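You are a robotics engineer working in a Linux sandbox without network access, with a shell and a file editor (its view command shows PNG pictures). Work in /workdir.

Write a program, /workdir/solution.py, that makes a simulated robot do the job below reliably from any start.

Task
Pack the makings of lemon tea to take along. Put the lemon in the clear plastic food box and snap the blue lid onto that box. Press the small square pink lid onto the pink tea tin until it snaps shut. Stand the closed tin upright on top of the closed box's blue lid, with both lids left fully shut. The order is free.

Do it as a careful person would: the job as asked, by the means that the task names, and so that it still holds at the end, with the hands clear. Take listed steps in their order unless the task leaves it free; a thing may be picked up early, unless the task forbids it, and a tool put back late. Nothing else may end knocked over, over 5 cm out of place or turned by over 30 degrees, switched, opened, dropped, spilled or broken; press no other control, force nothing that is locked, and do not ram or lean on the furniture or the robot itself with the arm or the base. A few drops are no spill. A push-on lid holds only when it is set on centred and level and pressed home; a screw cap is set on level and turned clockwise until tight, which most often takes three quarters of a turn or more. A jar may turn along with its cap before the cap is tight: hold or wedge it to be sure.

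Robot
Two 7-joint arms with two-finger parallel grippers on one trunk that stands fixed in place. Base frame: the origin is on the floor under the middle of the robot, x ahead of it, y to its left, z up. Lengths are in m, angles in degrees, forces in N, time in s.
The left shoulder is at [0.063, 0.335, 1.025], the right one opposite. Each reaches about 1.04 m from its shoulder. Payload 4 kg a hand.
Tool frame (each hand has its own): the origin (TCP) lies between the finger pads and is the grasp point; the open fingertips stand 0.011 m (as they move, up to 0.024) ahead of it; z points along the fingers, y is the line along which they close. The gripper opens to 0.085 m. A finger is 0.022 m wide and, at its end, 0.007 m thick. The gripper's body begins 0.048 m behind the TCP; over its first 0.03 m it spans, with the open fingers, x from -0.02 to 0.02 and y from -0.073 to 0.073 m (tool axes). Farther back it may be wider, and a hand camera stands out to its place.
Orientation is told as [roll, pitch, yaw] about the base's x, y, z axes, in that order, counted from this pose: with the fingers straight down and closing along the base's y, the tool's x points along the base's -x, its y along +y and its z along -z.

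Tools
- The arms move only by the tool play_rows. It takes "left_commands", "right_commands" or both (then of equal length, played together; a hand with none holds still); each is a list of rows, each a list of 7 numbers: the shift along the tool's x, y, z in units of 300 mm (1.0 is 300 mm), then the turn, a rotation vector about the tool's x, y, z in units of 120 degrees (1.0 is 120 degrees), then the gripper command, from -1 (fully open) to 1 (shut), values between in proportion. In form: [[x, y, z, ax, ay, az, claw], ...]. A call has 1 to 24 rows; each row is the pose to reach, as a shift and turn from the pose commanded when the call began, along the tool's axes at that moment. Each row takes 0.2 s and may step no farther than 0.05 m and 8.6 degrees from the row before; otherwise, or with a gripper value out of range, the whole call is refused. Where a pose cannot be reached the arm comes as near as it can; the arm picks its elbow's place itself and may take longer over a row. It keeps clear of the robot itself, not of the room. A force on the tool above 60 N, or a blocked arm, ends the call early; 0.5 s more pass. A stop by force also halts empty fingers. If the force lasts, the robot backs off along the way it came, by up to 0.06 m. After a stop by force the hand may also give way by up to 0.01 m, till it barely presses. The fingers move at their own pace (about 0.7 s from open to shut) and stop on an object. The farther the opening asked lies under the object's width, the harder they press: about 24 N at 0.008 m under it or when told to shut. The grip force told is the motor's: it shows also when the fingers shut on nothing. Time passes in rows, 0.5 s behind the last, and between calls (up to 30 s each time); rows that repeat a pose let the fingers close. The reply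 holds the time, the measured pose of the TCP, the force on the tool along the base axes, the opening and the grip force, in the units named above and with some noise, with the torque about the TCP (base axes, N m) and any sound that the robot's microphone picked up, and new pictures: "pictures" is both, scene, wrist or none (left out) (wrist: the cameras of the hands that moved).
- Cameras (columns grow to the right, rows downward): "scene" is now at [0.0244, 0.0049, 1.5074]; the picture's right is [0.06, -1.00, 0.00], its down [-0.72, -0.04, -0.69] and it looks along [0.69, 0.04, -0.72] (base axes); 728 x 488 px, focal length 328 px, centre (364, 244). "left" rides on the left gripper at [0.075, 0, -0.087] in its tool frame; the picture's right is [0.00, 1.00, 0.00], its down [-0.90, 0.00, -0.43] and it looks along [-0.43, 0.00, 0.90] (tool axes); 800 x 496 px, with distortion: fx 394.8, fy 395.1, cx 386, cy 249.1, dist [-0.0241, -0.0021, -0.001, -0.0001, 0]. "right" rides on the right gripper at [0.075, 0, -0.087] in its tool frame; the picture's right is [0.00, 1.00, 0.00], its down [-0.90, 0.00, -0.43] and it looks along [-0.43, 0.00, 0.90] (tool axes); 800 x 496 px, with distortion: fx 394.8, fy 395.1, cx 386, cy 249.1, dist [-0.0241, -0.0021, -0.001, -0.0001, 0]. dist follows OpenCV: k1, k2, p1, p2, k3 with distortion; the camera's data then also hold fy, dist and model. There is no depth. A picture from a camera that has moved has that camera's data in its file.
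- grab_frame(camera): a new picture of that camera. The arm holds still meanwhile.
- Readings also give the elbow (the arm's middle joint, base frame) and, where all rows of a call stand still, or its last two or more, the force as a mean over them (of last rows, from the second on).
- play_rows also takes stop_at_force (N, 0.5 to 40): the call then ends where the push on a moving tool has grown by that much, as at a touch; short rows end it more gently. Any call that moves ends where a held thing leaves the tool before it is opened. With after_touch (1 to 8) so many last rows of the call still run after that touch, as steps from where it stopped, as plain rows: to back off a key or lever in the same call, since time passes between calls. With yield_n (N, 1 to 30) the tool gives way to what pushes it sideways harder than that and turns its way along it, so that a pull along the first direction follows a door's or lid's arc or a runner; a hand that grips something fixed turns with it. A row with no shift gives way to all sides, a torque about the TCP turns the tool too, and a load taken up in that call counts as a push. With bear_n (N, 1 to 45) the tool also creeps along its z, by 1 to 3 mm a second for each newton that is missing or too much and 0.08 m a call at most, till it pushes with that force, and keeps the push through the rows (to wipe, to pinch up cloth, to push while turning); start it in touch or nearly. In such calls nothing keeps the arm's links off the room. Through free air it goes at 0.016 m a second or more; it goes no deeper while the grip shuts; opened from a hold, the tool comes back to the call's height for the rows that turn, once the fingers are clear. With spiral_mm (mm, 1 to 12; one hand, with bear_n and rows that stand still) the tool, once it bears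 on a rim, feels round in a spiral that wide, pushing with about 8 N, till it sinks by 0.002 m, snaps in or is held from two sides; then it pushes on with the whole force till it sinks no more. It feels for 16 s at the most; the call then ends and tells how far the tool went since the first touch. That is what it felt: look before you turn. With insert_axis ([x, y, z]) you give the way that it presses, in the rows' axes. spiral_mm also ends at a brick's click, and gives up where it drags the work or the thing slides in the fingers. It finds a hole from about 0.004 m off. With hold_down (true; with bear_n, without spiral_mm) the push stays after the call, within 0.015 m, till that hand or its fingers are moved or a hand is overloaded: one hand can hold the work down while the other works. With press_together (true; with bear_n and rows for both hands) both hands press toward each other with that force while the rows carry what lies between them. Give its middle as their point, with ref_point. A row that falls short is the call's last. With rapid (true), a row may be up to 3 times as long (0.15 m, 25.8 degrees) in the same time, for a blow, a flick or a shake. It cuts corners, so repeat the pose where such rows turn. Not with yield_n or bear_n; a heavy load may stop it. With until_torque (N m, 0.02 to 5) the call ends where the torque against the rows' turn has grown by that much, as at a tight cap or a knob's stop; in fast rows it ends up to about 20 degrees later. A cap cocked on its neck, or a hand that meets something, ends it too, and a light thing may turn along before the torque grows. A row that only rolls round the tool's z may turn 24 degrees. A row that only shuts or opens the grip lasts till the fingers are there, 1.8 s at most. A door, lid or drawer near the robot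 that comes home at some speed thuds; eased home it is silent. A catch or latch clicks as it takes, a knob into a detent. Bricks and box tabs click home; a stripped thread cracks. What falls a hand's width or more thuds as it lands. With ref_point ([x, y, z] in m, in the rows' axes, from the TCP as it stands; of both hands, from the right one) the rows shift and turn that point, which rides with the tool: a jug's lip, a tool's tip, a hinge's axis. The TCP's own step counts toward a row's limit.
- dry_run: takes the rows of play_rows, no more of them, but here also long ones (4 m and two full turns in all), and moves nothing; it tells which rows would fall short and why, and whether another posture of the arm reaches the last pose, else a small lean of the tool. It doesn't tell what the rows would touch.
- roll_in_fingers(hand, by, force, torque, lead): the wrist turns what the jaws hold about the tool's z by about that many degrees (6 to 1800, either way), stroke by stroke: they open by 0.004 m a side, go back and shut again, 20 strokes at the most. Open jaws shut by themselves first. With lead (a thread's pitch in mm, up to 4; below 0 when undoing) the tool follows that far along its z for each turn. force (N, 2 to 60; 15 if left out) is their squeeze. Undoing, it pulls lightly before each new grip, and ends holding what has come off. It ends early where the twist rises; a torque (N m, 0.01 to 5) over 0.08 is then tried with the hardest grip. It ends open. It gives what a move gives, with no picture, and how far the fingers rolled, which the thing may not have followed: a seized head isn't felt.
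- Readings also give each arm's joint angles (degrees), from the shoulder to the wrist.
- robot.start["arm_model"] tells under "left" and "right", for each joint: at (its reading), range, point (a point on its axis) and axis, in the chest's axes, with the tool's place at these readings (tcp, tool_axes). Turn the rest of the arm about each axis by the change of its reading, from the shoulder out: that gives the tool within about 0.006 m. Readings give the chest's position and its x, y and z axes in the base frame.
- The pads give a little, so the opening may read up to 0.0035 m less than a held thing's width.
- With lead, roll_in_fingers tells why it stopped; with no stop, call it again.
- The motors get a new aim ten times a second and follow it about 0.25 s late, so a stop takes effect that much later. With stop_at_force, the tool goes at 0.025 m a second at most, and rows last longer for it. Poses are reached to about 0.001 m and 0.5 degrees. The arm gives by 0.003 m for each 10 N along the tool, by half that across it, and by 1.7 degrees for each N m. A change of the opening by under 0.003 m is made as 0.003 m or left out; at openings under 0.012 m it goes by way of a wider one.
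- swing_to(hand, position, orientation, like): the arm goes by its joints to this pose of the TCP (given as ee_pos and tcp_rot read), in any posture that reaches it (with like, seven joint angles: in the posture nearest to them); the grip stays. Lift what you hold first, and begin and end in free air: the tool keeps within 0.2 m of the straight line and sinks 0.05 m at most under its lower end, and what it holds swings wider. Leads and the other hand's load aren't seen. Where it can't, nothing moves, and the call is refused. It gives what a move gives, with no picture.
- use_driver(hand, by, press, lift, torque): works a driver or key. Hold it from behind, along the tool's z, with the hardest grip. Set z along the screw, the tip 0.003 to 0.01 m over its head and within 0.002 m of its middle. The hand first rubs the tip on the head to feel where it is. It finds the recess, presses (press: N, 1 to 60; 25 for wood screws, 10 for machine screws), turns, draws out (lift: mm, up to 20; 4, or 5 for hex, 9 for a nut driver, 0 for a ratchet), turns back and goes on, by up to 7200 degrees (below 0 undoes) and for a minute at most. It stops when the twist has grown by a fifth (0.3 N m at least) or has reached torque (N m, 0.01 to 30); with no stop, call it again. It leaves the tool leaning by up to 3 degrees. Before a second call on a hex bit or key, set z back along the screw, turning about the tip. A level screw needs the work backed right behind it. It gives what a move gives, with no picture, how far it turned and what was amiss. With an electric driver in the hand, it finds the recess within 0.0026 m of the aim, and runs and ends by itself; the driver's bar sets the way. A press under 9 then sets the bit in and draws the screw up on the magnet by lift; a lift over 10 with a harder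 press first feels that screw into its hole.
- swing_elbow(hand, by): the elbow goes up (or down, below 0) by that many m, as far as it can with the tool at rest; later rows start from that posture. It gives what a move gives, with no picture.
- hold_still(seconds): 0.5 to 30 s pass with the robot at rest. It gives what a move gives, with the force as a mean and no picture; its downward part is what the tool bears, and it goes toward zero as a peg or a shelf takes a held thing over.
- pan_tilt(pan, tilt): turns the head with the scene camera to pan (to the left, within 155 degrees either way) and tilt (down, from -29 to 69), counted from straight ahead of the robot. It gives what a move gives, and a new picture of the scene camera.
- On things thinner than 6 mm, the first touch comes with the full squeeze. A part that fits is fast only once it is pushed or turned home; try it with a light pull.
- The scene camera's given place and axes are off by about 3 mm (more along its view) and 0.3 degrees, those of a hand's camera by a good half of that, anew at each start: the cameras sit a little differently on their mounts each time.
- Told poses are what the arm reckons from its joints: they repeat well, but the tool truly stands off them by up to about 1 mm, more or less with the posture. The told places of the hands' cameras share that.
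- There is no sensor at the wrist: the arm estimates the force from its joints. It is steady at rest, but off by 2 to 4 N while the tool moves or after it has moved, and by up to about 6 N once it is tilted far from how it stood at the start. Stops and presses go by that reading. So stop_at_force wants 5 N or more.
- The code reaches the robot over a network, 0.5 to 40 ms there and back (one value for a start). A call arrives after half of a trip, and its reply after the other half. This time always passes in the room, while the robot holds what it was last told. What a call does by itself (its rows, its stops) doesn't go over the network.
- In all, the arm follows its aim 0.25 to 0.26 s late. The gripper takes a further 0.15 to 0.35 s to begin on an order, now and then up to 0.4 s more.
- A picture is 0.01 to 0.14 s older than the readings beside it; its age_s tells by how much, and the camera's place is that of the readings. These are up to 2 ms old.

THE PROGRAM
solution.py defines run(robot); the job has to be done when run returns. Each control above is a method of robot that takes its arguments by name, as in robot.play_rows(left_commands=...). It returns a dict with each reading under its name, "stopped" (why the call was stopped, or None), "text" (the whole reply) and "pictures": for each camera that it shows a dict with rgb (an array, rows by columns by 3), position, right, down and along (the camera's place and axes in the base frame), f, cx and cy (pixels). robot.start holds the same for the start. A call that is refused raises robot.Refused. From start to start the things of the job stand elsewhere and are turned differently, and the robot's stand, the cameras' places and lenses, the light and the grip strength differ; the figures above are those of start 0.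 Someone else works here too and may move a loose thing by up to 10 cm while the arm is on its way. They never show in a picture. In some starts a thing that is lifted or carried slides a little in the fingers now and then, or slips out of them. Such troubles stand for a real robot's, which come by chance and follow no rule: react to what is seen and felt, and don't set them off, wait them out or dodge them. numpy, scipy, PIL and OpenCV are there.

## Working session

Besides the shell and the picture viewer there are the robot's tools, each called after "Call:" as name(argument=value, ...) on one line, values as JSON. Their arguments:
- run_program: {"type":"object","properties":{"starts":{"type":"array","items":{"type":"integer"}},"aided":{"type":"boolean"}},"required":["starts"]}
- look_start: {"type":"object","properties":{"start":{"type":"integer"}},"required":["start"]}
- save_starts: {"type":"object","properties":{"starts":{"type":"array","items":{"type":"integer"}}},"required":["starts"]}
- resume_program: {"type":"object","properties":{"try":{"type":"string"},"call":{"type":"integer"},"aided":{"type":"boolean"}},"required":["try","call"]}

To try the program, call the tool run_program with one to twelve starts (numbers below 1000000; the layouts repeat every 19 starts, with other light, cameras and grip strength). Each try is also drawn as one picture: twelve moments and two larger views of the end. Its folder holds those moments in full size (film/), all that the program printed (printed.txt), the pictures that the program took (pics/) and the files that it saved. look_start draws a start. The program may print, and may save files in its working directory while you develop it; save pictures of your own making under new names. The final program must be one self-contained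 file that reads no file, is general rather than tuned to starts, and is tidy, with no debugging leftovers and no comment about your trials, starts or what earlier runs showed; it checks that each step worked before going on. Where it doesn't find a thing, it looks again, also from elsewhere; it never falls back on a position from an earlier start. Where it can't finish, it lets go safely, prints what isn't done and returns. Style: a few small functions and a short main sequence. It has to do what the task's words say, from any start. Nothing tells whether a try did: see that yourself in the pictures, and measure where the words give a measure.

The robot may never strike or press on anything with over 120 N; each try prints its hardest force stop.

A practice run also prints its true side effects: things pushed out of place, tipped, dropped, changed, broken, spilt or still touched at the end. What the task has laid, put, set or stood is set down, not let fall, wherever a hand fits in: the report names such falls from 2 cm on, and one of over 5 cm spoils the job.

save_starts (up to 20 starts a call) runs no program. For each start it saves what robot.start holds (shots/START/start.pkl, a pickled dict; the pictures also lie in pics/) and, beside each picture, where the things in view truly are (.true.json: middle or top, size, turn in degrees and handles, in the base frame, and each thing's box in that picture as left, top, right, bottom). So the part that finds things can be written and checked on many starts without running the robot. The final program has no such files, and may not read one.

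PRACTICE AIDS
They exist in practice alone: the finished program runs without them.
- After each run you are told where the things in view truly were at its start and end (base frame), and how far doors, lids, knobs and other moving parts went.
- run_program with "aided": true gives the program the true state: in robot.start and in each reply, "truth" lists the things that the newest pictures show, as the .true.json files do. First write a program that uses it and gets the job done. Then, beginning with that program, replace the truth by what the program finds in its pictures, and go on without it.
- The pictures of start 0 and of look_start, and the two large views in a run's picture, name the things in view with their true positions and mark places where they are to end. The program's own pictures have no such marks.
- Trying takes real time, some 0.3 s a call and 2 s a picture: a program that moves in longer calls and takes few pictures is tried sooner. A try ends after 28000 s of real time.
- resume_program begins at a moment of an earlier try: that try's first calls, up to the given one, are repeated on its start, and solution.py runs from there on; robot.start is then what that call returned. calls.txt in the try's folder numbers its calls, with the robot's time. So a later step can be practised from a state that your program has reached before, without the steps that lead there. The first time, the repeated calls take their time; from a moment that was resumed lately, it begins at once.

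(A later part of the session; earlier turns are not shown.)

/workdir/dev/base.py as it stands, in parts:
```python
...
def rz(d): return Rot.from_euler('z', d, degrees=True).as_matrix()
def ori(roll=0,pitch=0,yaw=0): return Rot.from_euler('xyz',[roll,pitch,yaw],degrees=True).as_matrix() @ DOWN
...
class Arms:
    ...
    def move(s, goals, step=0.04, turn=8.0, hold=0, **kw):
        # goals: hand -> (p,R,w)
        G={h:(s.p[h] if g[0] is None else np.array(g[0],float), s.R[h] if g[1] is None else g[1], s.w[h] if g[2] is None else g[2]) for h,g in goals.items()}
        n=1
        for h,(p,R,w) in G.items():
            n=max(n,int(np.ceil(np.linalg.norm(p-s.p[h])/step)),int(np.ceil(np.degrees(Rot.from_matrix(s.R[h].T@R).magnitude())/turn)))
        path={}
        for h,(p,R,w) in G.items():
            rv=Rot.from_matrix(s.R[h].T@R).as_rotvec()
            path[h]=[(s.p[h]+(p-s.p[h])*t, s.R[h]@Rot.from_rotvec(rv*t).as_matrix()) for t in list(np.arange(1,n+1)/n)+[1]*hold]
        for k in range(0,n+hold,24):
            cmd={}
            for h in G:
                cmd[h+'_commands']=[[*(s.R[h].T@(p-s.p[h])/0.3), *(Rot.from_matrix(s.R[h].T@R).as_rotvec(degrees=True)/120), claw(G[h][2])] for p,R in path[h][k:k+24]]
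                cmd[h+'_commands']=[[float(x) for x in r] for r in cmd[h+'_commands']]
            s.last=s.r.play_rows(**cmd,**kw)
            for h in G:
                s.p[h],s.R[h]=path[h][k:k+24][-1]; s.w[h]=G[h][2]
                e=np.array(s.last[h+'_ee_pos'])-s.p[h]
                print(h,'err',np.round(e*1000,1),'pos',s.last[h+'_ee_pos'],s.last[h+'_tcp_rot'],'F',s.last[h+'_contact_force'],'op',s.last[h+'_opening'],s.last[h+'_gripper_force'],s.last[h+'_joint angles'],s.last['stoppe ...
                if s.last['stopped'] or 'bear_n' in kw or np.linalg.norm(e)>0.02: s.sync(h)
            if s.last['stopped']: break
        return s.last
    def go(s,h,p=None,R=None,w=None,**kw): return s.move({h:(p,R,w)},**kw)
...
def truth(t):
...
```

```bash
cd /workdir; cat $(ls -d runs/* | tail -1)/printed.txt | grep -v -E '^(left_|right_|chest|head)' | cut -c1-420
```

```text
{'lemon': (array([0.775, 0.527, 0.788]), 41.0, 0, [0.76, 0.817]), 'box': (array([0.739, 0.035, 0.791]), 136.0, 0, [0.76, 0.823]), 'tin': (array([0.665, 0.242, 0.816]), 57.0, 0, [0.76, 0.873]), 'blue': (array([ 0.77 , -0.25 ,  0.768]), -90.0, 0, [0.76, 0.777]), 'pink': (array([0.75 , 0.35 , 0.769]), -90.0, 0, [0.76, 0.778])}
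right err [-0.2  0.2  0. ] pos [0.7698, -0.2498, 0.85] [0.1, 0.1, 0.1] F [-2.4, 0.7, 0.0] op 0.0 18.7 [3.6, 73.3, -22.9, 16.2, 21.9, 91.7, 170.2] None
right err [-0.5  1.   0.5] pos [0.7695, -0.379, 0.8155] [0.2, 0.0, 0.1] F [-1.3, 0.5, -0.8] op 0.0 18.5 [-10.6, 74.9, -41.0, 23.6, 39.2, 86.9, 175.4] None
right err [ 0.1 -0.2 13.9] pos [0.7701, -0.3802, 0.7839] [0.0, 0.0, 0.0] F [-1.0, 0.7, 0.5] op 0.0 18.6 [-11.1, 76.5, -40.1, 26.1, 39.1, 83.2, 174.5] stopped in row 20 (right hand): the force on the tool changed by as much as was asked; the commanded pose now lies on the row's line, as far along as the tool got
PROBE table [0.7701, -0.3802, 0.7839] [-1.0, 0.7, 0.5]
right err [0.2 0.3 0. ] pos [0.7703, -0.3799, 0.7839] [0.0, -0.1, 0.0] F [-4.3, 1.1, 8.4] op 0.0 18.7 [-11.1, 76.5, -40.0, 26.2, 39.1, 83.1, 174.5] None
BEAR table [0.7703, -0.3799, 0.7839] [-4.3, 1.1, 8.4]
time_s: 11.0
right joints allow a turn about the tool's z of: [360.0, 0.0]
right err [-0.3  0.2 -7.3] pos [0.7697, -0.3798, 0.8077] [0.0, 0.0, 0.1] F [-0.4, 0.5, -1.0] op 0.0 18.2 [-10.6, 75.1, -40.0, 24.5, 38.5, 85.7, 175.2] None
right err [-0.5  0.6 -6.2] pos [0.7695, -0.3464, 0.8088] [0.0, 0.0, 0.0] F [-0.9, -0.5, -0.1] op 0.0 18.6 [-8.2, 74.6, -39.7, 25.6, 38.2, 85.3, 172.2] None
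right err [-0.3  0.4 30.9] pos [0.7697, -0.3466, 0.8009] [0.0, 0.0, 0.0] F [-1.2, -0.8, 0.7] op 0.0 15.9 [-8.3, 75.1, -39.4, 26.1, 38.1, 84.4, 172.0] stopped in row 8 (right hand): the force on the tool changed by as much as was asked; the commanded pose now lies on the row's line, as far along as the tool got
PROBE rim [0.7697, -0.3466, 0.8009] [-1.2, -0.8, 0.7]
right err [ 0.2 -0.2 -0.1] pos [0.7699, -0.3468, 0.8008] [0.0, -0.1, 0.0] F [-3.7, -0.6, 7.3] op 0.0 14.4 [-8.3, 75.1, -39.4, 26.1, 38.1, 84.3, 172.1] None
BEAR rim [0.7699, -0.3468, 0.8008] [-3.7, -0.6, 7.3]
right err [-0.1  0.1 -5.5] pos [0.7699, -0.3469, 0.8095] [0.0, 0.2, 0.0] F [-1.5, 0.2, -0.3] op 0.0 18.7 [-7.9, 74.9, -39.3, 24.6, 37.8, 85.9, 172.6] None
right err [ 0.   0.4 -4.7] pos [0.77, -0.3296, 0.8103] [0.0, 0.1, 0.0] F [-1.0, -0.7, -0.7] op 0.0 18.0 [-6.6, 74.8, -39.1, 24.8, 37.6, 85.9, 171.2] None
right err [ 0.1  0.  27.1] pos [0.7701, -0.33, 0.7971] [0.0, 0.2, 0.0] F [-1.9, -0.3, 1.2] op 0.0 13.5 [-6.8, 75.5, -38.9, 25.7, 37.6, 84.4, 170.9] stopped in row 9 (right hand): the force on the tool changed by as much as was asked; the commanded pose now lies on the row's line, as far along as the tool got
PROBE rim80 [0.7701, -0.33, 0.7971] [-1.9, -0.3, 1.2]
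right err [ 0.   0.  -0.1] pos [0.7701, -0.33, 0.797] [0.0, 0.1, 0.0] F [-4.5, -0.4, 7.2] op 0.0 13.6 [-6.8, 75.4, -38.8, 25.9, 37.6, 84.2, 170.8] None
BEAR rim80 [0.7701, -0.33, 0.797] [-4.5, -0.4, 7.2]
right err [-0.1  0.1 -6.6] pos [0.7699, -0.3299, 0.8084] [0.0, 0.2, 0.0] F [-0.7, 1.2, -0.8] op 0.0 18.5 [-6.5, 74.9, -38.8, 24.7, 37.3, 85.8, 171.3] None
right err [-0.5 -0.5 -5.7] pos [0.7695, -0.3205, 0.8093] [-0.1, 0.2, 0.0] F [-1.1, 0.2, -0.8] op 0.0 18.8 [-5.8, 74.6, -38.6, 25.2, 37.2, 85.6, 170.4] None
right err [-0.4 -0.7 27.1] pos [0.7696, -0.3207, 0.7971] [0.0, 0.2, 0.0] F [-1.2, -0.4, 0.2] op 0.0 14.1 [-6.0, 75.3, -38.4, 26.0, 37.1, 84.2, 170.1] stopped in row 10 (right hand): the force on the tool changed by as much as was asked; the commanded pose now lies on the row's line, as far along as the tool got
PROBE rim70 [0.7696, -0.3207, 0.7971] [-1.2, -0.4, 0.2]
right err [ 0.3  0.3 -0.2] pos [0.7699, -0.3204, 0.7969] [0.0, 0.1, 0.0] F [-4.0, -0.6, 7.3] op 0.0 13.8 [-6.0, 75.3, -38.3, 26.1, 37.1, 84.0, 170.1] None
BEAR rim70 [0.7699, -0.3204, 0.7969] [-4.0, -0.6, 7.3]
right err [ 0.  -0.3 -6.7] pos [0.77, -0.3203, 0.8083] [0.0, 0.2, 0.0] F [-0.4, 0.5, -1.4] op 0.0 19.3 [-5.7, 74.8, -38.3, 24.9, 36.8, 85.6, 170.6] None
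right err [-0.5  0.2 -6.6] pos [0.7695, -0.2498, 0.8084] [-0.2, 0.2, -0.1] F [-0.7, 0.7, -1.6] op 0.0 18.9 [1.0, 75.9, -37.3, 21.3, 36.2, 87.2, 166.1] None
right err [ 0.1  0.5 27. ] pos [0.7701, -0.2495, 0.797] [0.0, 0.2, 0.0] F [-0.3, 0.5, -0.1] op 0.0 14.8 [0.8, 76.4, -37.2, 22.3, 36.1, 85.7, 165.9] stopped in row 9 (right hand): the force on the tool changed by as much as was asked; the commanded pose now lies on the row's line, as far along as the tool got
PROBE mid [0.7701, -0.2495, 0.797] [-0.3, 0.5, -0.1]
right err [ 0.2  0.1 -0.2] pos [0.7703, -0.2494, 0.7968] [0.0, 0.0, 0.0] F [-3.5, 0.2, 8.1] op 0.0 14.0 [0.7, 76.4, -37.1, 22.6, 36.0, 85.4, 165.8] None
BEAR mid [0.7703, -0.2494, 0.7968] [-3.5, 0.2, 8.1]
right err [-0.3 -0.4 -6.9] pos [0.7697, -0.2504, 0.8081] [0.0, 0.2, 0.0] F [-0.8, 0.1, -1.3] op 0.0 18.5 [0.9, 75.8, -37.1, 21.5, 35.8, 87.0, 166.3] None
left err [-0.4  0.5  0.4] pos [0.7496, 0.3505, 0.9504] [0.0, 0.1, 0.0] F [-1.6, 2.3, 1.4] op 0.0851 0.1 [3.8, 65.8, 47.4, 16.0, -43.5, 103.1, -171.8] None
left err [-0.4  0.2 -0.5] pos [0.7496, 0.3502, 0.7995] [0.0, 0.1, 0.0] F [-2.3, 0.7, -0.1] op 0.0851 0.0 [10.9, 70.6, 47.7, 39.6, -44.9, 81.5, -162.5] None
left err [-0.9  0.2  5.3] pos [0.7491, 0.3502, 0.7703] [0.0, 0.1, 0.0] F [0.0, 2.4, 2.4] op 0.0851 0.3 [11.2, 72.4, 46.9, 41.1, -45.2, 78.5, -161.8] stopped in row 18 (left hand): the force on the tool changed by as much as was asked; the commanded pose now lies on the row's line, as far along as the tool got
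left err [1.1 0.1 0.9] pos [0.7502, 0.3503, 0.7742] [0.0, 0.0, 0.0] F [-0.3, -0.2, -0.2] op 0.0851 0.0 [11.0, 72.3, 46.9, 40.6, -45.1, 78.9, -162.1] None
left err [ 0.8 -0.1  0.5] pos [0.7499, 0.3501, 0.7738] [0.0, -0.1, 0.0] F [-1.0, 3.1, 2.7] op 0.0817 24.2 [11.2, 72.2, 46.9, 40.9, -45.1, 78.7, -162.0] None
time_s: 47.2
left joints allow a turn about the tool's z of: [360.0, -10.0]
left err [ 0.4 -0.6 -0.3] pos [0.7504, 0.3494, 0.9197] [0.0, -0.1, 0.0] F [-0.4, 1.5, -0.7] op 0.0817 23.7 [6.7, 65.3, 46.9, 25.0, -41.9, 96.6, -168.6] None
{'lemon': (array([0.775, 0.527, 0.788]), 41.0, 0, [0.76, 0.817]), 'box': (array([0.739, 0.035, 0.791]), 136.0, 0, [0.76, 0.823]), 'tin': (array([0.665, 0.242, 0.816]), 57.0, 0, [0.76, 0.873]), 'blue': (array([ 0.77 , -0.25 ,  0.768]), -90.0, 0, [0.76, 0.777]), 'pink': (array([0.75 , 0.35 , 0.915]), -90.0, 0, [0.906, 0.924])}
left err [ 0.5 -0.3 -0.7] pos [0.6655, 0.2417, 0.9193] [0.1, -0.1, -33.0] F [-0.7, 0.9, -0.3] op 0.0817 23.8 [27.1, 51.8, 45.9, 59.4, -34.8, 80.9, -135.3] None
{'lemon': (array([0.775, 0.527, 0.788]), 41.0, 0, [0.76, 0.817]), 'box': (array([0.739, 0.035, 0.791]), 136.0, 0, [0.76, 0.823]), 'tin': (array([0.665, 0.242, 0.816]), 57.0, 0, [0.76, 0.873]), 'blue': (array([ 0.77 , -0.25 ,  0.768]), -90.0, 0, [0.76, 0.777]), 'pink': (array([0.666, 0.242, 0.914]), -123.0, 0, [0.905, 0.923])}
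left err [ 1.   0.  13.2] pos [0.666, 0.242, 0.8867] [0.0, -0.1, -33.0] F [-1.1, 1.7, 1.7] op 0.0817 24.0 [27.2, 53.5, 44.9, 62.3, -35.7, 76.8, -134.3] stopped in row 20 (left hand): the force on the tool changed by as much as was asked; the commanded pose now lies on the row's line, as far along as the tool got
time_s: 56.1
left joints allow a turn about the tool's z of: [350.0, -50.0]
stopped in row 20 (left hand): the force on the tool changed by as much as was asked; the commanded pose now lies on the row's line, as far along as the tool got
{'lemon': (array([0.775, 0.527, 0.788]), 41.0, 0, [0.76, 0.817]), 'box': (array([0.739, 0.035, 0.791]), 136.0, 0, [0.76, 0.823]), 'tin': (array([0.665, 0.242, 0.816]), 57.0, 0, [0.76, 0.873]), 'blue': (array([ 0.77 , -0.25 ,  0.768]), -90.0, 0, [0.76, 0.777]), 'pink': (array([0.666, 0.242, 0.882]), -123.0, 0, [0.873, 0.891])}
left err [ 0.2  0.  -0.3] pos [0.6662, 0.242, 0.8864] [-0.4, -0.2, -33.1] F [-2.8, 1.8, 10.0] op 0.0817 24.0 [26.8, 53.6, 44.6, 62.1, -36.0, 77.0, -134.0] None
['time_s: 58.4', "left joints allow a turn about the tool's z of: [350.0, -50.0]"]
{'lemon': (array([0.775, 0.527, 0.788]), 41.0, 0, [0.76, 0.817]), 'box': (array([0.739, 0.035, 0.791]), 136.0, 0, [0.76, 0.823]), 'tin': (array([0.665, 0.242, 0.816]), 57.0, 0, [0.76, 0.873]), 'blue': (array([ 0.77 , -0.25 ,  0.768]), -90.0, 0, [0.76, 0.777]), 'pink': (array([0.666, 0.242, 0.882]), -123.0, 0, [0.872, 0.891])}
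left err [  0.5  -0.3 -23.3] pos [0.6667, 0.2417, 0.8631] [0.2, -0.3, -33.0] F [-4.8, 1.8, 11.0] op 0.0813 23.3 [27.4, 54.8, 44.2, 64.3, -36.5, 73.6, -133.5] None
['time_s: 60.8', "left joints allow a turn about the tool's z of: [350.0, -50.0]"]
{'lemon': (array([0.775, 0.527, 0.788]), 41.0, 0, [0.76, 0.817]), 'box': (array([0.739, 0.035, 0.791]), 136.0, 0, [0.76, 0.823]), 'tin': (array([0.666, 0.242, 0.816]), 57.0, 0, [0.76, 0.873]), 'blue': (array([ 0.77 , -0.25 ,  0.768]), -90.0, 0, [0.76, 0.777]), 'pink': (array([0.666, 0.242, 0.868]), -123.0, 0, [0.859, 0.877])}
left err [  1.1  -0.7 -23. ] pos [0.6678, 0.241, 0.8401] [0.4, -0.6, -33.1] F [-5.8, -0.5, 26.0] op 0.0832 21.7 [27.4, 56.3, 43.4, 65.9, -37.4, 70.4, -132.7] None
['time_s: 63.1', "left joints allow a turn about the tool's z of: [360.0, -50.0]", 'heard: snap']
{'lemon': (array([0.775, 0.527, 0.788]), 41.0, 0, [0.76, 0.817]), 'box': (array([0.739, 0.035, 0.791]), 136.0, 0, [0.76, 0.823]), 'tin': (array([0.666, 0.242, 0.816]), 57.0, 0, [0.76, 0.873]), 'blue': (array([ 0.77 , -0.25 ,  0.768]), -90.0, 0, [0.76, 0.777]), 'pink': (array([0.666, 0.242, 0.867]), -123.0, 0, [0.858, 0.876])}
left err [ 0.8 -0.4 -1.1] pos [0.6686, 0.2406, 0.839] [0.1, -1.2, -33.2] F [-6.8, 2.2, 39.0] op 0.0844 21.3 [27.1, 56.1, 43.0, 66.3, -37.8, 69.8, -132.2] None
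['time_s: 65.4', "left joints allow a turn about the tool's z of: [360.0, -50.0]"]
{'lemon': (array([0.775, 0.527, 0.788]), 41.0, 0, [0.76, 0.817]), 'box': (array([0.739, 0.035, 0.791]), 136.0, 0, [0.76, 0.823]), 'tin': (array([0.666, 0.242, 0.816]), 57.0, 0, [0.76, 0.873]), 'blue': (array([ 0.77 , -0.25 ,  0.768]), -90.0, 0, [0.76, 0.777]), 'pink': (array([0.666, 0.242, 0.867]), -123.0, 0, [0.858, 0.876])}
left err [ 0.5  0.2 -0.1] pos [0.6691, 0.2408, 0.8389] [0.0, -1.1, -33.1] F [-1.7, 1.4, 2.0] op 0.0851 0.0 [27.0, 56.1, 42.9, 66.2, -37.7, 69.9, -132.3] None
left err [ -0.6   0.7 -25.8] pos [0.6644, 0.2427, 0.9242] [0.1, 1.1, -32.8] F [-1.1, 0.6, 1.6] op 0.0851 0.0 [26.4, 51.9, 44.9, 57.4, -33.4, 82.8, -136.7] None
{'lemon': (array([0.775, 0.527, 0.788]), 41.0, 0, [0.76, 0.817]), 'box': (array([0.739, 0.035, 0.791]), 136.0, 0, [0.76, 0.823]), 'tin': (array([0.667, 0.242, 0.816]), 57.0, 0, [0.76, 0.873]), 'blue': (array([ 0.77 , -0.25 ,  0.768]), -90.0, 0, [0.76, 0.777]), 'pink': (array([0.667, 0.242, 0.867]), -123.0, 0, [0.858, 0.876])}
```

```bash
cd /workdir; cat >> dev/base.py <<'E'
def tool(head,tilt):
    return rz(head)@ori(0,tilt,180)
def tip(w): return 0.011+np.sqrt(0.0575**2-(w/2-0.0055)**2)-0.044
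def extra(r): return [l for l in r['text'].split('\n') if not l.startswith(('left_','right_','chest','head p','time','left j','right j'))]
def tr(A,cam,*names):
    T=truth(A.r.grab_frame(camera=cam).get('truth'))
    print('   TRUE',{k:(T[k][0].tolist(),*T[k][1:]) for k in names if k in T}); return T
def flip(A):
    A.move({'left':([0.5,0.35,1.05],ori(0,0,-90),None),'right':([0.5,-0.3,1.05],ori(0,0,-90),None)})
    A.move({'left':([0.55,0.35,1.0],tool(0,20),None),'right':([0.55,-0.3,1.0],tool(0,20),None)})
E
cat > dev/e3.py <<'E'
def run(robot):
    A=Arms(robot); T=truth(robot.start['truth']); flip(A); h='right'
    for k in range(2): A.go(h,hold=3)
    for head,tilt,side in [(90,0,1),(90,15,1),(0,10,1),(0,25,1)]:
        b=T['blue'][0]; dy=(T['blue'][1]+90+90)%180-90
        R=tool(head+dy,tilt); half=0.07 if head==90 else 0.1
        c=b+rz(head+dy)@np.array([0,side*(half-0.007),0]); c[2]=0.773
        p=c-R@np.array([-0.011*(tilt>0),0,tip(0.014)])
        print('GRASP',head,tilt,p)
        A.go(h,p+[0,0,0.05],R,0.035,hold=2)
        A.go(h,p+[0,0,0.01],R,0.035,hold=2)
        A.go(h,p-[0,0,0.01],step=0.002,stop_at_force=6)
        A.go(h,A.p[h]+[0,0,0.001])
        A.go(h,w=0); tr(A,h,'blue')
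        A.go(h,p+[0,0,0.08],step=0.01); tr(A,h,'blue'); print(A.last['right_moment'],extra(A.last))
        robot.hold_still(seconds=10); tr(A,h,'blue')
        A.go(h,p,step=0.004,stop_at_force=6)
        A.go(h,w=0.035)
        A.go(h,p+[0,0,0.06]); T=tr(A,h,'blue')
E
cat dev/base.py dev/e3.py > solution.py
cat > last.sh <<'E'
cat $(ls -d /workdir/runs/* | tail -1)/printed.txt | grep -v -E '^(left_|right_|chest|head)' | sed 's/; the commanded pose now.*//; s/the force on the tool changed by as much as was asked/FORCE/' | cut -c1-${1:-300}
E
chmod +x last.sh
```

```text
(no output)
```

Call:
run_program(starts=[1], aided=true)

```text
start 1: the program ran to its end; ended at 119 s after 60 calls; force stops 0; side effects: none; picture: runs/004_start1/film.png
truly, at the start (base frame, m): lemon middle [0.825, 0.49, 0.788], turned -120.0 degrees; food box top [0.659, 0.016, 0.764], turned 30.0 degrees; food box middle [0.659, 0.016, 0.791], turned 30.0 degrees; tea tin middle [0.731, 0.216, 0.816], turned 148.0 degrees; lid middle [0.72, -0.25, 0.768], turned -90.0 degrees
truly, at the end (base frame, m): lemon middle [0.825, 0.49, 0.788], turned -120.0 degrees; food box top [0.659, 0.016, 0.764], turned 30.0 degrees; food box middle [0.659, 0.016, 0.791], turned 30.0 degrees; tea tin middle [0.731, 0.216, 0.816], turned 148.0 degrees; lid middle [0.722, -0.253, 0.768], turned -90.0 degrees; tongs middle [0.903, -0.276, 0.775], turned -88.0 degrees; lid middle [0.7, 0.35, 0.769], turned -90.0 degrees; sauce ladle middle [0.992, -0.28, 0.79], turned -90.0 degrees; baked chicken thigh middle [1.053, 0.041, 0.775]; baked chicken thigh middle [1.0, 0.154, 0.776]; spinach clump middle [1.051, 0.114, 0.773]
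 0.848], -90.0, 0, [0.839, 0.857])}
right err [ 0.2  0.1 -0.3] pos [0.7278, -0.1579, 0.7987] [-0.1, 9.4, -179.7] F [-1.9, 0.7, 2.7] op 0.0118 37.2 [20.2, 58.7, 11.5, 58.1, -9.2, 54.9, -9.9] None
right err [ 0.2  0.1 -0.3] pos [0.7278, -0.1579, 0.7987] [-0.1, 9.4, -179.7] F [-1.9, 0.9, 2.5] op 0.0348 0.0 [20.2, 58.7, 11.5, 58.1, -9.2, 54.9, -9.9] None
right err [-0.2  0.   0.1] pos [0.7274, -0.158, 0.8591] [0.0, 9.4, -179.7] F [-0.1, 0.8, 1.4] op 0.0348 0.1 [20.2, 54.7, 11.9, 54.8, -8.5, 62.0, -10.4] None
   TRUE {'blue': ([0.722, -0.252, 0.768], -90.0, 0, [0.76, 0.777])}
GRASP 0 25 [ 0.72162351 -0.159       0.79983561]
right err [-0.   0.4 -0.1] pos [0.7216, -0.1586, 0.8497] [0.0, 24.8, 179.8] F [1.0, 1.0, 1.5] op 0.0348 0.1 [27.0, 46.8, 16.8, 80.2, -9.3, 30.6, -11.0] None
right err [-0.2 -0.8 -0.3] pos [0.7214, -0.1598, 0.8095] [0.0, 25.1, 179.8] F [0.0, 1.4, 1.4] op 0.0348 0.1 [26.5, 50.1, 15.8, 82.1, -9.9, 25.1, -10.8] None
right err [-0.  -0.5  8.4] pos [0.7216, -0.1595, 0.7982] [0.0, 25.1, 179.9] F [0.5, 0.8, 2.5] op 0.0348 0.1 [26.4, 51.2, 15.6, 82.2, -10.0, 23.9, -10.9] stopped in row 10 (right hand): the force on the tool changed by as much as was asked; the commanded pose now lies on the row's line, as far along as the tool got
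right err [ 0.   0.1 -0.2] pos [0.7216, -0.1594, 0.799] [0.0, 25.1, 179.9] F [0.7, 0.7, 1.6] op 0.0348 0.0 [26.4, 51.1, 15.5, 82.3, -10.0, 23.9, -10.9] None
right err [0.  0.1 0.3] pos [0.7216, -0.1594, 0.7995] [0.0, 25.1, 179.9] F [-0.6, -0.3, 4.2] op 0.0118 36.8 [26.4, 51.0, 15.5, 82.3, -10.0, 24.0, -10.9] None
   TRUE {'blue': ([0.722, -0.253, 0.768], -90.0, 0, [0.76, 0.777])}
right err [0.2 0.4 0.7] pos [0.7218, -0.1586, 0.8805] [-0.1, 25.1, 179.8] F [0.7, 0.8, 0.9] op 0.0118 36.2 [27.2, 44.3, 17.2, 78.9, -8.4, 34.0, -11.4] None
   TRUE {'blue': ([0.722, -0.252, 0.849], -90.0, 0, [0.841, 0.858])}
[-0.4, 0.14, -0.3] []
   TRUE {'blue': ([0.722, -0.252, 0.848], -90.0, 0, [0.839, 0.857])}
right err [-0.  -0.2 -0.1] pos [0.7216, -0.1592, 0.7997] [0.0, 25.1, 179.8] F [-1.1, -0.4, 2.2] op 0.0118 36.8 [26.3, 51.0, 15.3, 82.2, -9.5, 24.0, -11.3] None
right err [-0.1 -0.1 -0.1] pos [0.7215, -0.1591, 0.7997] [0.0, 25.1, 179.9] F [-1.0, -0.3, 2.2] op 0.0348 0.1 [26.3, 51.0, 15.3, 82.2, -9.5, 24.0, -11.3] None
right err [-0.   0.2  0.3] pos [0.7216, -0.1588, 0.8601] [0.0, 25.1, 179.9] F [0.6, 1.6, 3.0] op 0.0348 0.1 [26.9, 45.9, 16.6, 80.0, -8.4, 31.4, -11.6] None
   TRUE {'blue': ([0.722, -0.253, 0.768], -90.0, 0, [0.76, 0.777])}
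```

```bash
cd /workdir; ./last.sh
```

```text
left err [ 0.5  0.1 -0.8] pos [0.5005, 0.3501, 1.0492] [0.0, 0.2, -90.1] F [-0.6, 1.5, -1.2] op 0.0851 0.0 [-27.2, 22.4, -36.5, 82.5, 13.5, 79.5, -99.6] None
right err [-0.2 -0.6  0.1] pos [0.4998, -0.3006, 1.0501] [-0.2, 0.0, -90.2] F [-0.3, 0.8, 2.8] op 0.0851 0.0 [0.6, 18.7, -4.4, 83.0, 1.5, 78.5, 84.7] None
left err [ 0.   0.7 -0.8] pos [0.55, 0.3507, 0.9992] [-0.2, 20.1, 179.9] F [-1.8, -0.4, 0.5] op 0.0851 0.0 [-44.8, 24.2, -57.9, 101.3, 31.3, 48.4, -24.6] None
right err [0.1 0.4 0. ] pos [0.5501, -0.2996, 1.0] [0.0, 19.9, -179.9] F [-0.3, 0.8, 1.5] op 0.0851 0.1 [13.2, 14.3, 11.1, 102.6, -2.7, 43.4, -1.1] None
right err [0.3 0.2 0.2] pos [0.5503, -0.2998, 1.0002] [0.0, 20.0, -179.7] F [-0.2, 0.9, 1.5] op 0.0851 0.0 [13.1, 14.3, 11.1, 102.6, -2.7, 43.4, -0.9] None
right err [0.2 0.2 0.1] pos [0.5502, -0.2998, 1.0001] [0.0, 19.9, -179.7] F [-0.2, 0.9, 1.6] op 0.0851 0.0 [13.1, 14.3, 11.1, 102.6, -2.7, 43.4, -0.9] None
GRASP 90 0 [ 0.657      -0.25        0.79748043]
right err [-0.1  0.5  0.2] pos [0.6569, -0.2495, 0.8477] [-0.1, 0.1, -90.1] F [0.6, 0.6, 2.2] op 0.0348 0.1 [3.1, 50.3, -9.2, 66.4, 7.7, 63.9, 77.5] None
right err [-0.1  0.5 -0.4] pos [0.6569, -0.2495, 0.8071] [-0.1, 0.1, -90.1] F [-1.1, 0.5, 1.3] op 0.0348 0.1 [3.2, 53.1, -9.0, 68.6, 8.2, 59.0, 77.0] None
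right err [0.5 0.5 8.3] pos [0.6575, -0.2495, 0.7958] [0.0, 0.1, -90.1] F [-2.2, 1.2, 3.2] op 0.0348 0.0 [3.2, 54.0, -8.9, 68.9, 8.4, 57.7, 76.9] stopped in row 10 (right hand): FORCE
right err [ 0.  0. -1.] pos [0.6575, -0.2495, 0.7958] [-0.1, 0.1, -90.1] F [-1.8, 1.3, 2.6] op 0.0348 0.0 [3.2, 54.1, -8.9, 68.9, 8.4, 57.7, 76.9] None
right err [-0.5  0.1  0.4] pos [0.657, -0.2494, 0.7972] [0.0, 0.1, -90.2] F [-0.7, 0.9, 2.6] op 0.0118 36.6 [3.2, 53.9, -8.9, 68.9, 8.4, 57.8, 76.9] None
   TRUE {'blue': ([0.721, -0.25, 0.768], -90.0, 0, [0.76, 0.777])}
right err [ 0. -0.  0.] pos [0.657, -0.25, 0.8775] [-0.1, 0.2, -90.1] F [0.9, 0.5, 2.4] op 0.0118 36.9 [2.8, 48.5, -9.9, 64.2, 7.8, 68.0, 77.5] None
   TRUE {'blue': ([0.721, -0.251, 0.849], -90.0, 0, [0.84, 0.857])}
[-0.17, 0.21, 0.16] []
   TRUE {'blue': ([0.721, -0.251, 0.848], -90.0, 0, [0.84, 0.857])}
right err [-0.5 -0.6  0. ] pos [0.6565, -0.2506, 0.7975] [-0.1, 0.1, -90.1] F [1.8, -0.1, 1.2] op 0.0118 36.5 [2.8, 53.9, -9.4, 69.0, 8.8, 57.9, 76.7] None
right err [-0.5 -0.6 -0.1] pos [0.6565, -0.2506, 0.7974] [-0.1, 0.1, -90.1] F [1.3, -1.0, 1.5] op 0.0348 0.2 [2.8, 53.9, -9.4, 69.0, 8.8, 57.9, 76.7] None
right err [-0.7 -0.2  0.4] pos [0.6563, -0.2502, 0.8579] [-0.1, 0.1, -90.1] F [-1.5, 0.0, 1.2] op 0.0348 0.1 [2.6, 49.6, -10.2, 65.9, 8.4, 65.2, 77.1] None
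   TRUE {'blue': ([0.72, -0.251, 0.768], -90.0, 0, [0.76, 0.777])}
GRASP 90 15 [ 0.657      -0.24671082  0.79949329]
right err [-0.3 -0.2  0.2] pos [0.6567, -0.2469, 0.8497] [-0.3, 14.8, -90.1] F [0.0, -0.7, 1.2] op 0.0348 0.0 [-8.6, 51.4, -18.5, 67.9, -0.5, 61.7, 87.1] None
right err [-1.  -0.3 -0.4] pos [0.656, -0.247, 0.8091] [0.0, 14.9, -90.0] F [-0.2, -1.0, 1.6] op 0.0348 0.1 [-8.8, 54.2, -18.5, 70.4, -0.1, 56.3, 87.9] None
right err [ 0.  -0.2  8.2] pos [0.657, -0.2469, 0.7977] [0.5, 14.9, -89.9] F [1.6, -1.5, 2.1] op 0.0348 0.0 [-8.8, 55.0, -18.4, 71.2, 0.2, 54.4, 88.1] stopped in row 11 (right hand): FORCE
right err [-0.7 -0.2 -0.8] pos [0.6563, -0.2471, 0.7979] [0.0, 14.8, -90.0] F [0.5, -0.4, 1.9] op 0.0348 0.0 [-8.7, 55.1, -18.3, 70.7, 0.2, 55.1, 87.9] None
right err [-0.5 -0.4  0.5] pos [0.6565, -0.2473, 0.7992] [0.1, 14.8, -89.9] F [1.6, 1.2, 2.8] op 0.0118 36.3 [-8.7, 55.0, -18.4, 70.7, 0.2, 55.1, 88.0] None
   TRUE {'blue': ([0.72, -0.251, 0.768], -90.0, 0, [0.76, 0.777])}
right err [ 0.2  0.5 -0.4] pos [0.6572, -0.2462, 0.8791] [-0.1, 14.8, -90.0] F [0.7, -0.1, -0.6] op 0.0118 36.7 [-8.7, 49.4, -19.2, 66.1, -0.3, 65.2, 86.2] None
   TRUE {'blue': ([0.721, -0.25, 0.848], -90.0, 0, [0.84, 0.857])}
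[-0.02, 0.06, 0.08] []
   TRUE {'blue': ([0.721, -0.25, 0.848], -90.0, 0, [0.839, 0.856])}
right err [-0.5 -0.2 -0.5] pos [0.6565, -0.2469, 0.799] [0.0, 14.8, -90.0] F [0.4, -0.4, 1.8] op 0.0118 36.9 [-8.9, 55.1, -18.8, 70.6, 0.7, 55.2, 87.6] None
right err [-0.2 -0.2 -0.6] pos [0.6568, -0.2469, 0.7989] [0.0, 14.8, -90.0] F [0.7, -0.6, 2.0] op 0.0348 0.0 [-8.9, 55.1, -18.8, 70.6, 0.7, 55.3, 87.6] None
right err [-0.4  0.1 -0.3] pos [0.6566, -0.2466, 0.8592] [0.0, 14.8, -90.0] F [0.2, 0.3, 0.4] op 0.0348 0.1 [-9.0, 50.6, -19.5, 67.8, 0.2, 62.3, 86.4] None
   TRUE {'blue': ([0.721, -0.251, 0.768], -90.0, 0, [0.76, 0.777])}
GRASP 0 10 [ 0.7275819  -0.158       0.79901865]
right err [-0.2  0.5 -1.6] pos [0.7274, -0.1575, 0.8474] [-0.1, 9.4, -179.8] F [0.3, 0.8, 0.7] op 0.0348 0.1 [20.5, 55.4, 12.6, 55.7, -9.4, 60.5, -9.9] None
right err [-0.9  0.2 -1.4] pos [0.7267, -0.1578, 0.8076] [-0.1, 9.4, -179.8] F [0.0, -0.6, 0.8] op 0.0348 0.0 [20.5, 57.9, 12.1, 58.2, -9.7, 55.6, -9.7] None
right err [-0.8  0.3  8.4] pos [0.7268, -0.1577, 0.7974] [-0.1, 9.4, -179.7] F [-0.7, 0.0, 2.8] op 0.0348 0.6 [20.5, 58.7, 12.0, 58.6, -9.7, 54.5, -9.7] stopped in row 9 (right hand): FORCE
right err [-0.5  0.  -0.3] pos [0.7263, -0.1577, 0.7981] [-0.1, 9.4, -179.7] F [0.0, -0.3, 1.8] op 0.0348 0.0 [20.4, 58.5, 12.0, 58.7, -9.7, 54.5, -9.6] None
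right err [-0.4 -0.2  0.4] pos [0.7264, -0.1579, 0.7988] [-0.1, 9.4, -179.8] F [0.1, -1.2, 4.2] op 0.0118 36.9 [20.4, 58.5, 12.0, 58.6, -9.7, 54.6, -9.6] None
   TRUE {'blue': ([0.721, -0.252, 0.768], -90.0, 0, [0.76, 0.777])}
right err [ 0.3  0.1 -0. ] pos [0.7279, -0.1579, 0.879] [-0.2, 9.4, -179.8] F [0.4, 1.6, 1.2] op 0.0118 36.9 [20.2, 53.8, 12.3, 53.2, -8.8, 64.7, -10.2] None
   TRUE {'blue': ([0.722, -0.252, 0.849], -90.0, 0, [0.84, 0.857])}
[-0.26, 0.14, 0.08] []
   TRUE {'blue': ([0.722, -0.251, 0.848], -90.0, 0, [0.839, 0.857])}
right err [ 0.2  0.1 -0.3] pos [0.7278, -0.1579, 0.7987] [-0.1, 9.4, -179.7] F [-1.9, 0.7, 2.7] op 0.0118 37.2 [20.2, 58.7, 11.5, 58.1, -9.2, 54.9, -9.9] None
right err [ 0.2  0.1 -0.3] pos [0.7278, -0.1579, 0.7987] [-0.1, 9.4, -179.7] F [-1.9, 0.9, 2.5] op 0.0348 0.0 [20.2, 58.7, 11.5, 58.1, -9.2, 54.9, -9.9] None
right err [-0.2  0.   0.1] pos [0.7274, -0.158, 0.8591] [0.0, 9.4, -179.7] F [-0.1, 0.8, 1.4] op 0.0348 0.1 [20.2, 54.7, 11.9, 54.8, -8.5, 62.0, -10.4] None
   TRUE {'blue': ([0.722, -0.252, 0.768], -90.0, 0, [0.76, 0.777])}
GRASP 0 25 [ 0.72162351 -0.159       0.79983561]
right err [-0.   0.4 -0.1] pos [0.7216, -0.1586, 0.8497] [0.0, 24.8, 179.8] F [1.0, 1.0, 1.5] op 0.0348 0.1 [27.0, 46.8, 16.8, 80.2, -9.3, 30.6, -11.0] None
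right err [-0.2 -0.8 -0.3] pos [0.7214, -0.1598, 0.8095] [0.0, 25.1, 179.8] F [0.0, 1.4, 1.4] op 0.0348 0.1 [26.5, 50.1, 15.8, 82.1, -9.9, 25.1, -10.8] None
right err [-0.  -0.5  8.4] pos [0.7216, -0.1595, 0.7982] [0.0, 25.1, 179.9] F [0.5, 0.8, 2.5] op 0.0348 0.1 [26.4, 51.2, 15.6, 82.2, -10.0, 23.9, -10.9] stopped in row 10 (right hand): FORCE
right err [ 0.   0.1 -0.2] pos [0.7216, -0.1594, 0.799] [0.0, 25.1, 179.9] F [0.7, 0.7, 1.6] op 0.0348 0.0 [26.4, 51.1, 15.5, 82.3, -10.0, 23.9, -10.9] None
right err [0.  0.1 0.3] pos [0.7216, -0.1594, 0.7995] [0.0, 25.1, 179.9] F [-0.6, -0.3, 4.2] op 0.0118 36.8 [26.4, 51.0, 15.5, 82.3, -10.0, 24.0, -10.9] None
   TRUE {'blue': ([0.722, -0.253, 0.768], -90.0, 0, [0.76, 0.777])}
right err [0.2 0.4 0.7] pos [0.7218, -0.1586, 0.8805] [-0.1, 25.1, 179.8] F [0.7, 0.8, 0.9] op 0.0118 36.2 [27.2, 44.3, 17.2, 78.9, -8.4, 34.0, -11.4] None
   TRUE {'blue': ([0.722, -0.252, 0.849], -90.0, 0, [0.841, 0.858])}
[-0.4, 0.14, -0.3] []
   TRUE {'blue': ([0.722, -0.252, 0.848], -90.0, 0, [0.839, 0.857])}
right err [-0.  -0.2 -0.1] pos [0.7216, -0.1592, 0.7997] [0.0, 25.1, 179.8] F [-1.1, -0.4, 2.2] op 0.0118 36.8 [26.3, 51.0, 15.3, 82.2, -9.5, 24.0, -11.3] None
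right err [-0.1 -0.1 -0.1] pos [0.7215, -0.1591, 0.7997] [0.0, 25.1, 179.9] F [-1.0, -0.3, 2.2] op 0.0348 0.1 [26.3, 51.0, 15.3, 82.2, -9.5, 24.0, -11.3] None
right err [-0.   0.2  0.3] pos [0.7216, -0.1588, 0.8601] [0.0, 25.1, 179.9] F [0.6, 1.6, 3.0] op 0.0348 0.1 [26.9, 45.9, 16.6, 80.0, -8.4, 31.4, -11.6] None
   TRUE {'blue': ([0.722, -0.253, 0.768], -90.0, 0, [0.76, 0.777])}
```

```bash
cd /workdir; ls . dev runs; cat > dev/e4.py <<'E'
def run(robot):
    A=Arms(robot); T=truth(robot.start['truth']); flip(A); h='right'
    tilt=15; head=-90; side=-1
    b=T['blue'][0]; R=tool(head,tilt)
    def pose(b,head,z):
        R=tool(head,tilt); c=b+rz(head)@np.array([0,side*0.064,0]); c[2]=z
        return c-R@np.array([-0.011,0,tip(0.012)]),R
    p,R=pose(b,head,0.773)
    A.go(h,p+[0,0,0.05],R,0.035,hold=1)
    A.go(h,p,step=0.005,stop_at_force=6)
    A.go(h,w=0)
    A.go(h,p+[0,0,0.09],step=0.02); tr(A,h,'blue')
    x=T['box']; hd=x[1]
    p,R=pose(x[0],hd,0.823+0.013)
    A.go(h,p+[0,0,0.02],R); tr(A,h,'blue','box')
    for off in [(0.004,0),(0.003,0),(0.002,0),(0.001,0),(-0.003,0),(-0.002,0),(-0.001,0),(0,0.003),(0,0.002),(0,-0.003),(0,-0.002),(0,0)]:
        q=p+rz(hd)@np.array([*off,0]); print('OFF',off,q)
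        A.go(h,q+[0,0,0.008],R,hold=1)
        A.go(h,q-[0,0,0.02],step=0.002,stop_at_force=6); print(extra(A.last)[1:]); tr(A,h,'blue','box')
        if off!=(0,0): A.go(h,q+[0,0,0.008],R)
    A.go(h,w=0.035); tr(A,h,'blue','box')
    A.go(h,p+[0,0,0.04]); 
    R=tool(30,15); c=np.array([*x[0][:2],0.823]); p=c-R@np.array([-0.011,0,tip(0)])
    A.go(h,p+[0,0,0.03],R,0)
    A.go(h,p-[0,0,0.02],step=0.002,stop_at_force=6); tr(A,h,'blue','box')
    for f in (10,20,30,40,45):
        A.go(h,hold=6,bear_n=f); print(f,extra(A.last)); tr(A,h,'blue','box')
    A.go(h,p+[0,0,0.08]); tr(A,h,'blue','box')
E
sed -i "s/,s.last\[h+'_joint angles'\],s.last\['stopped'\],flush/,(s.last['stopped'] or '')[:17],flush/" dev/base.py
cat dev/base.py dev/e4.py > solution.py
```

```text
.:
dev
last.sh
mont.py
pics
runs
shots
solution.py
start0
t.py
tr.py

dev:
base.py
e1.py
e2.py
e3.py
vis.py

runs:
002_start0
003_start0
004_start1
```

Call:
run_program(starts=[1], aided=true)

```text
start 1: the program ran to its end; ended at 90 s after 74 calls; force stops 0; side effects: none; picture: runs/005_start1/film.png
truly, at the start (base frame, m): lemon middle [0.825, 0.49, 0.788], turned -120.0 degrees; food box top [0.659, 0.016, 0.764], turned 30.0 degrees; food box middle [0.659, 0.016, 0.791], turned 30.0 degrees; tea tin middle [0.731, 0.216, 0.816], turned 148.0 degrees; lid middle [0.72, -0.25, 0.768], turned -90.0 degrees
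truly, at the end (base frame, m): lemon middle [0.825, 0.49, 0.788], turned -120.0 degrees; food box middle [0.658, 0.014, 0.791], turned 30.0 degrees; tea tin middle [0.731, 0.216, 0.816], turned 148.0 degrees; lid middle [0.663, 0.017, 0.827], turned 30.0 degrees; lid middle [0.7, 0.35, 0.769], turned -90.0 degrees; baked chicken thigh middle [1.0, 0.154, 0.776]; tongs middle [0.903, -0.276, 0.775], turned -88.0 degrees; baked chicken thigh middle [1.053, 0.041, 0.775]; spinach clump middle [1.051, 0.114, 0.773]
251009]
right err [ 0.1  0.4 -0.1] pos [0.6948, -0.0369, 0.8704] [0.2, 14.9, -150.2] F [-0.6, -0.7, 0.6] op 0.0118 37.0 
right err [ 0.6 -0.3 19.4] pos [0.6953, -0.0376, 0.8619] [0.2, 15.0, -150.2] F [0.1, 0.3, 1.8] op 0.0118 37.5 stopped in row 8 
[]
   TRUE {'blue': ([0.66, 0.016, 0.834], 30.0, 3, [0.822, 0.847]), 'box': ([0.658, 0.015, 0.791], 30.0, 0, [0.76, 0.823])}
right err [-0.1  0.  -0.1] pos [0.6952, -0.0376, 0.8618] [0.2, 15.0, -150.2] F [-0.4, 0.2, 1.1] op 0.0348 0.1 
   TRUE {'blue': ([0.66, 0.016, 0.827], 30.0, 4, [0.812, 0.841]), 'box': ([0.658, 0.014, 0.791], 30.0, 0, [0.76, 0.823])}
right err [-0.5  0.5  0.7] pos [0.6942, -0.0368, 0.9032] [0.2, 15.0, -150.2] F [0.8, -1.3, 2.0] op 0.0348 0.0 
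right err [-0.9  0.5 -0.4] pos [0.6619, 0.0187, 0.8789] [0.3, 14.9, -149.7] F [-0.6, 0.6, 2.4] op 0.0 29.8 
right err [-0.6  0.9 24.1] pos [0.6622, 0.0191, 0.8572] [0.2, 14.9, -149.7] F [-0.7, 0.7, 2.4] op 0.0 26.7 stopped in row 15
   TRUE {'blue': ([0.661, 0.016, 0.827], 30.0, 4, [0.812, 0.841]), 'box': ([0.658, 0.014, 0.791], 30.0, 0, [0.76, 0.823])}
right err [ 2.1  1.  -0.6] pos [0.6643, 0.0201, 0.8566] [0.3, 15.2, -149.7] F [-2.9, -1.0, 9.4] op 0.0 27.0 
10 []
   TRUE {'blue': ([0.663, 0.017, 0.826], 30.0, 4, [0.812, 0.841]), 'box': ([0.658, 0.014, 0.791], 30.0, 0, [0.76, 0.823])}
right err [ 3.1  1.7 -0.5] pos [0.6674, 0.0218, 0.8561] [0.2, 15.6, -149.7] F [-4.7, -1.8, 19.0] op 0.0 27.0 
20 []
   TRUE {'blue': ([0.666, 0.019, 0.826], 30.0, 4, [0.812, 0.841]), 'box': ([0.658, 0.014, 0.791], 30.0, 0, [0.76, 0.823])}
right err [ 4.4  2.6 -0.1] pos [0.6718, 0.0244, 0.856] [0.3, 16.1, -149.7] F [-4.9, -3.6, 29.1] op 0.0 27.5 
30 []
   TRUE {'blue': ([0.671, 0.022, 0.826], 30.0, 4, [0.811, 0.841]), 'box': ([0.658, 0.015, 0.791], 30.0, 0, [0.76, 0.823])}
right err [ 2.2  1.3 -0.2] pos [0.674, 0.0257, 0.8558] [0.3, 16.5, -149.7] F [-8.3, -5.2, 38.4] op 0.0 27.0 
40 []
   TRUE {'blue': ([0.673, 0.023, 0.826], 30.0, 4, [0.811, 0.841]), 'box': ([0.658, 0.015, 0.791], 30.0, 0, [0.76, 0.823])}
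right err [ 1.2  0.8 -0.1] pos [0.6752, 0.0265, 0.8557] [0.3, 16.6, -149.7] F [-9.5, -5.9, 42.8] op 0.0 27.2 
45 []
   TRUE {'blue': ([0.675, 0.024, 0.826], 30.0, 4, [0.811, 0.841]), 'box': ([0.659, 0.015, 0.791], 30.0, 0, [0.76, 0.823])}
right err [ -3.1  -2.5 -39.3] pos [0.6597, 0.0157, 0.89] [0.2, 14.8, -149.8] F [-0.6, -0.4, -1.0] op 0.0 29.7 
   TRUE {'blue': ([0.663, 0.017, 0.827], 30.0, 4, [0.812, 0.841]), 'box': ([0.658, 0.014, 0.791], 30.0, 0, [0.76, 0.823])}
```

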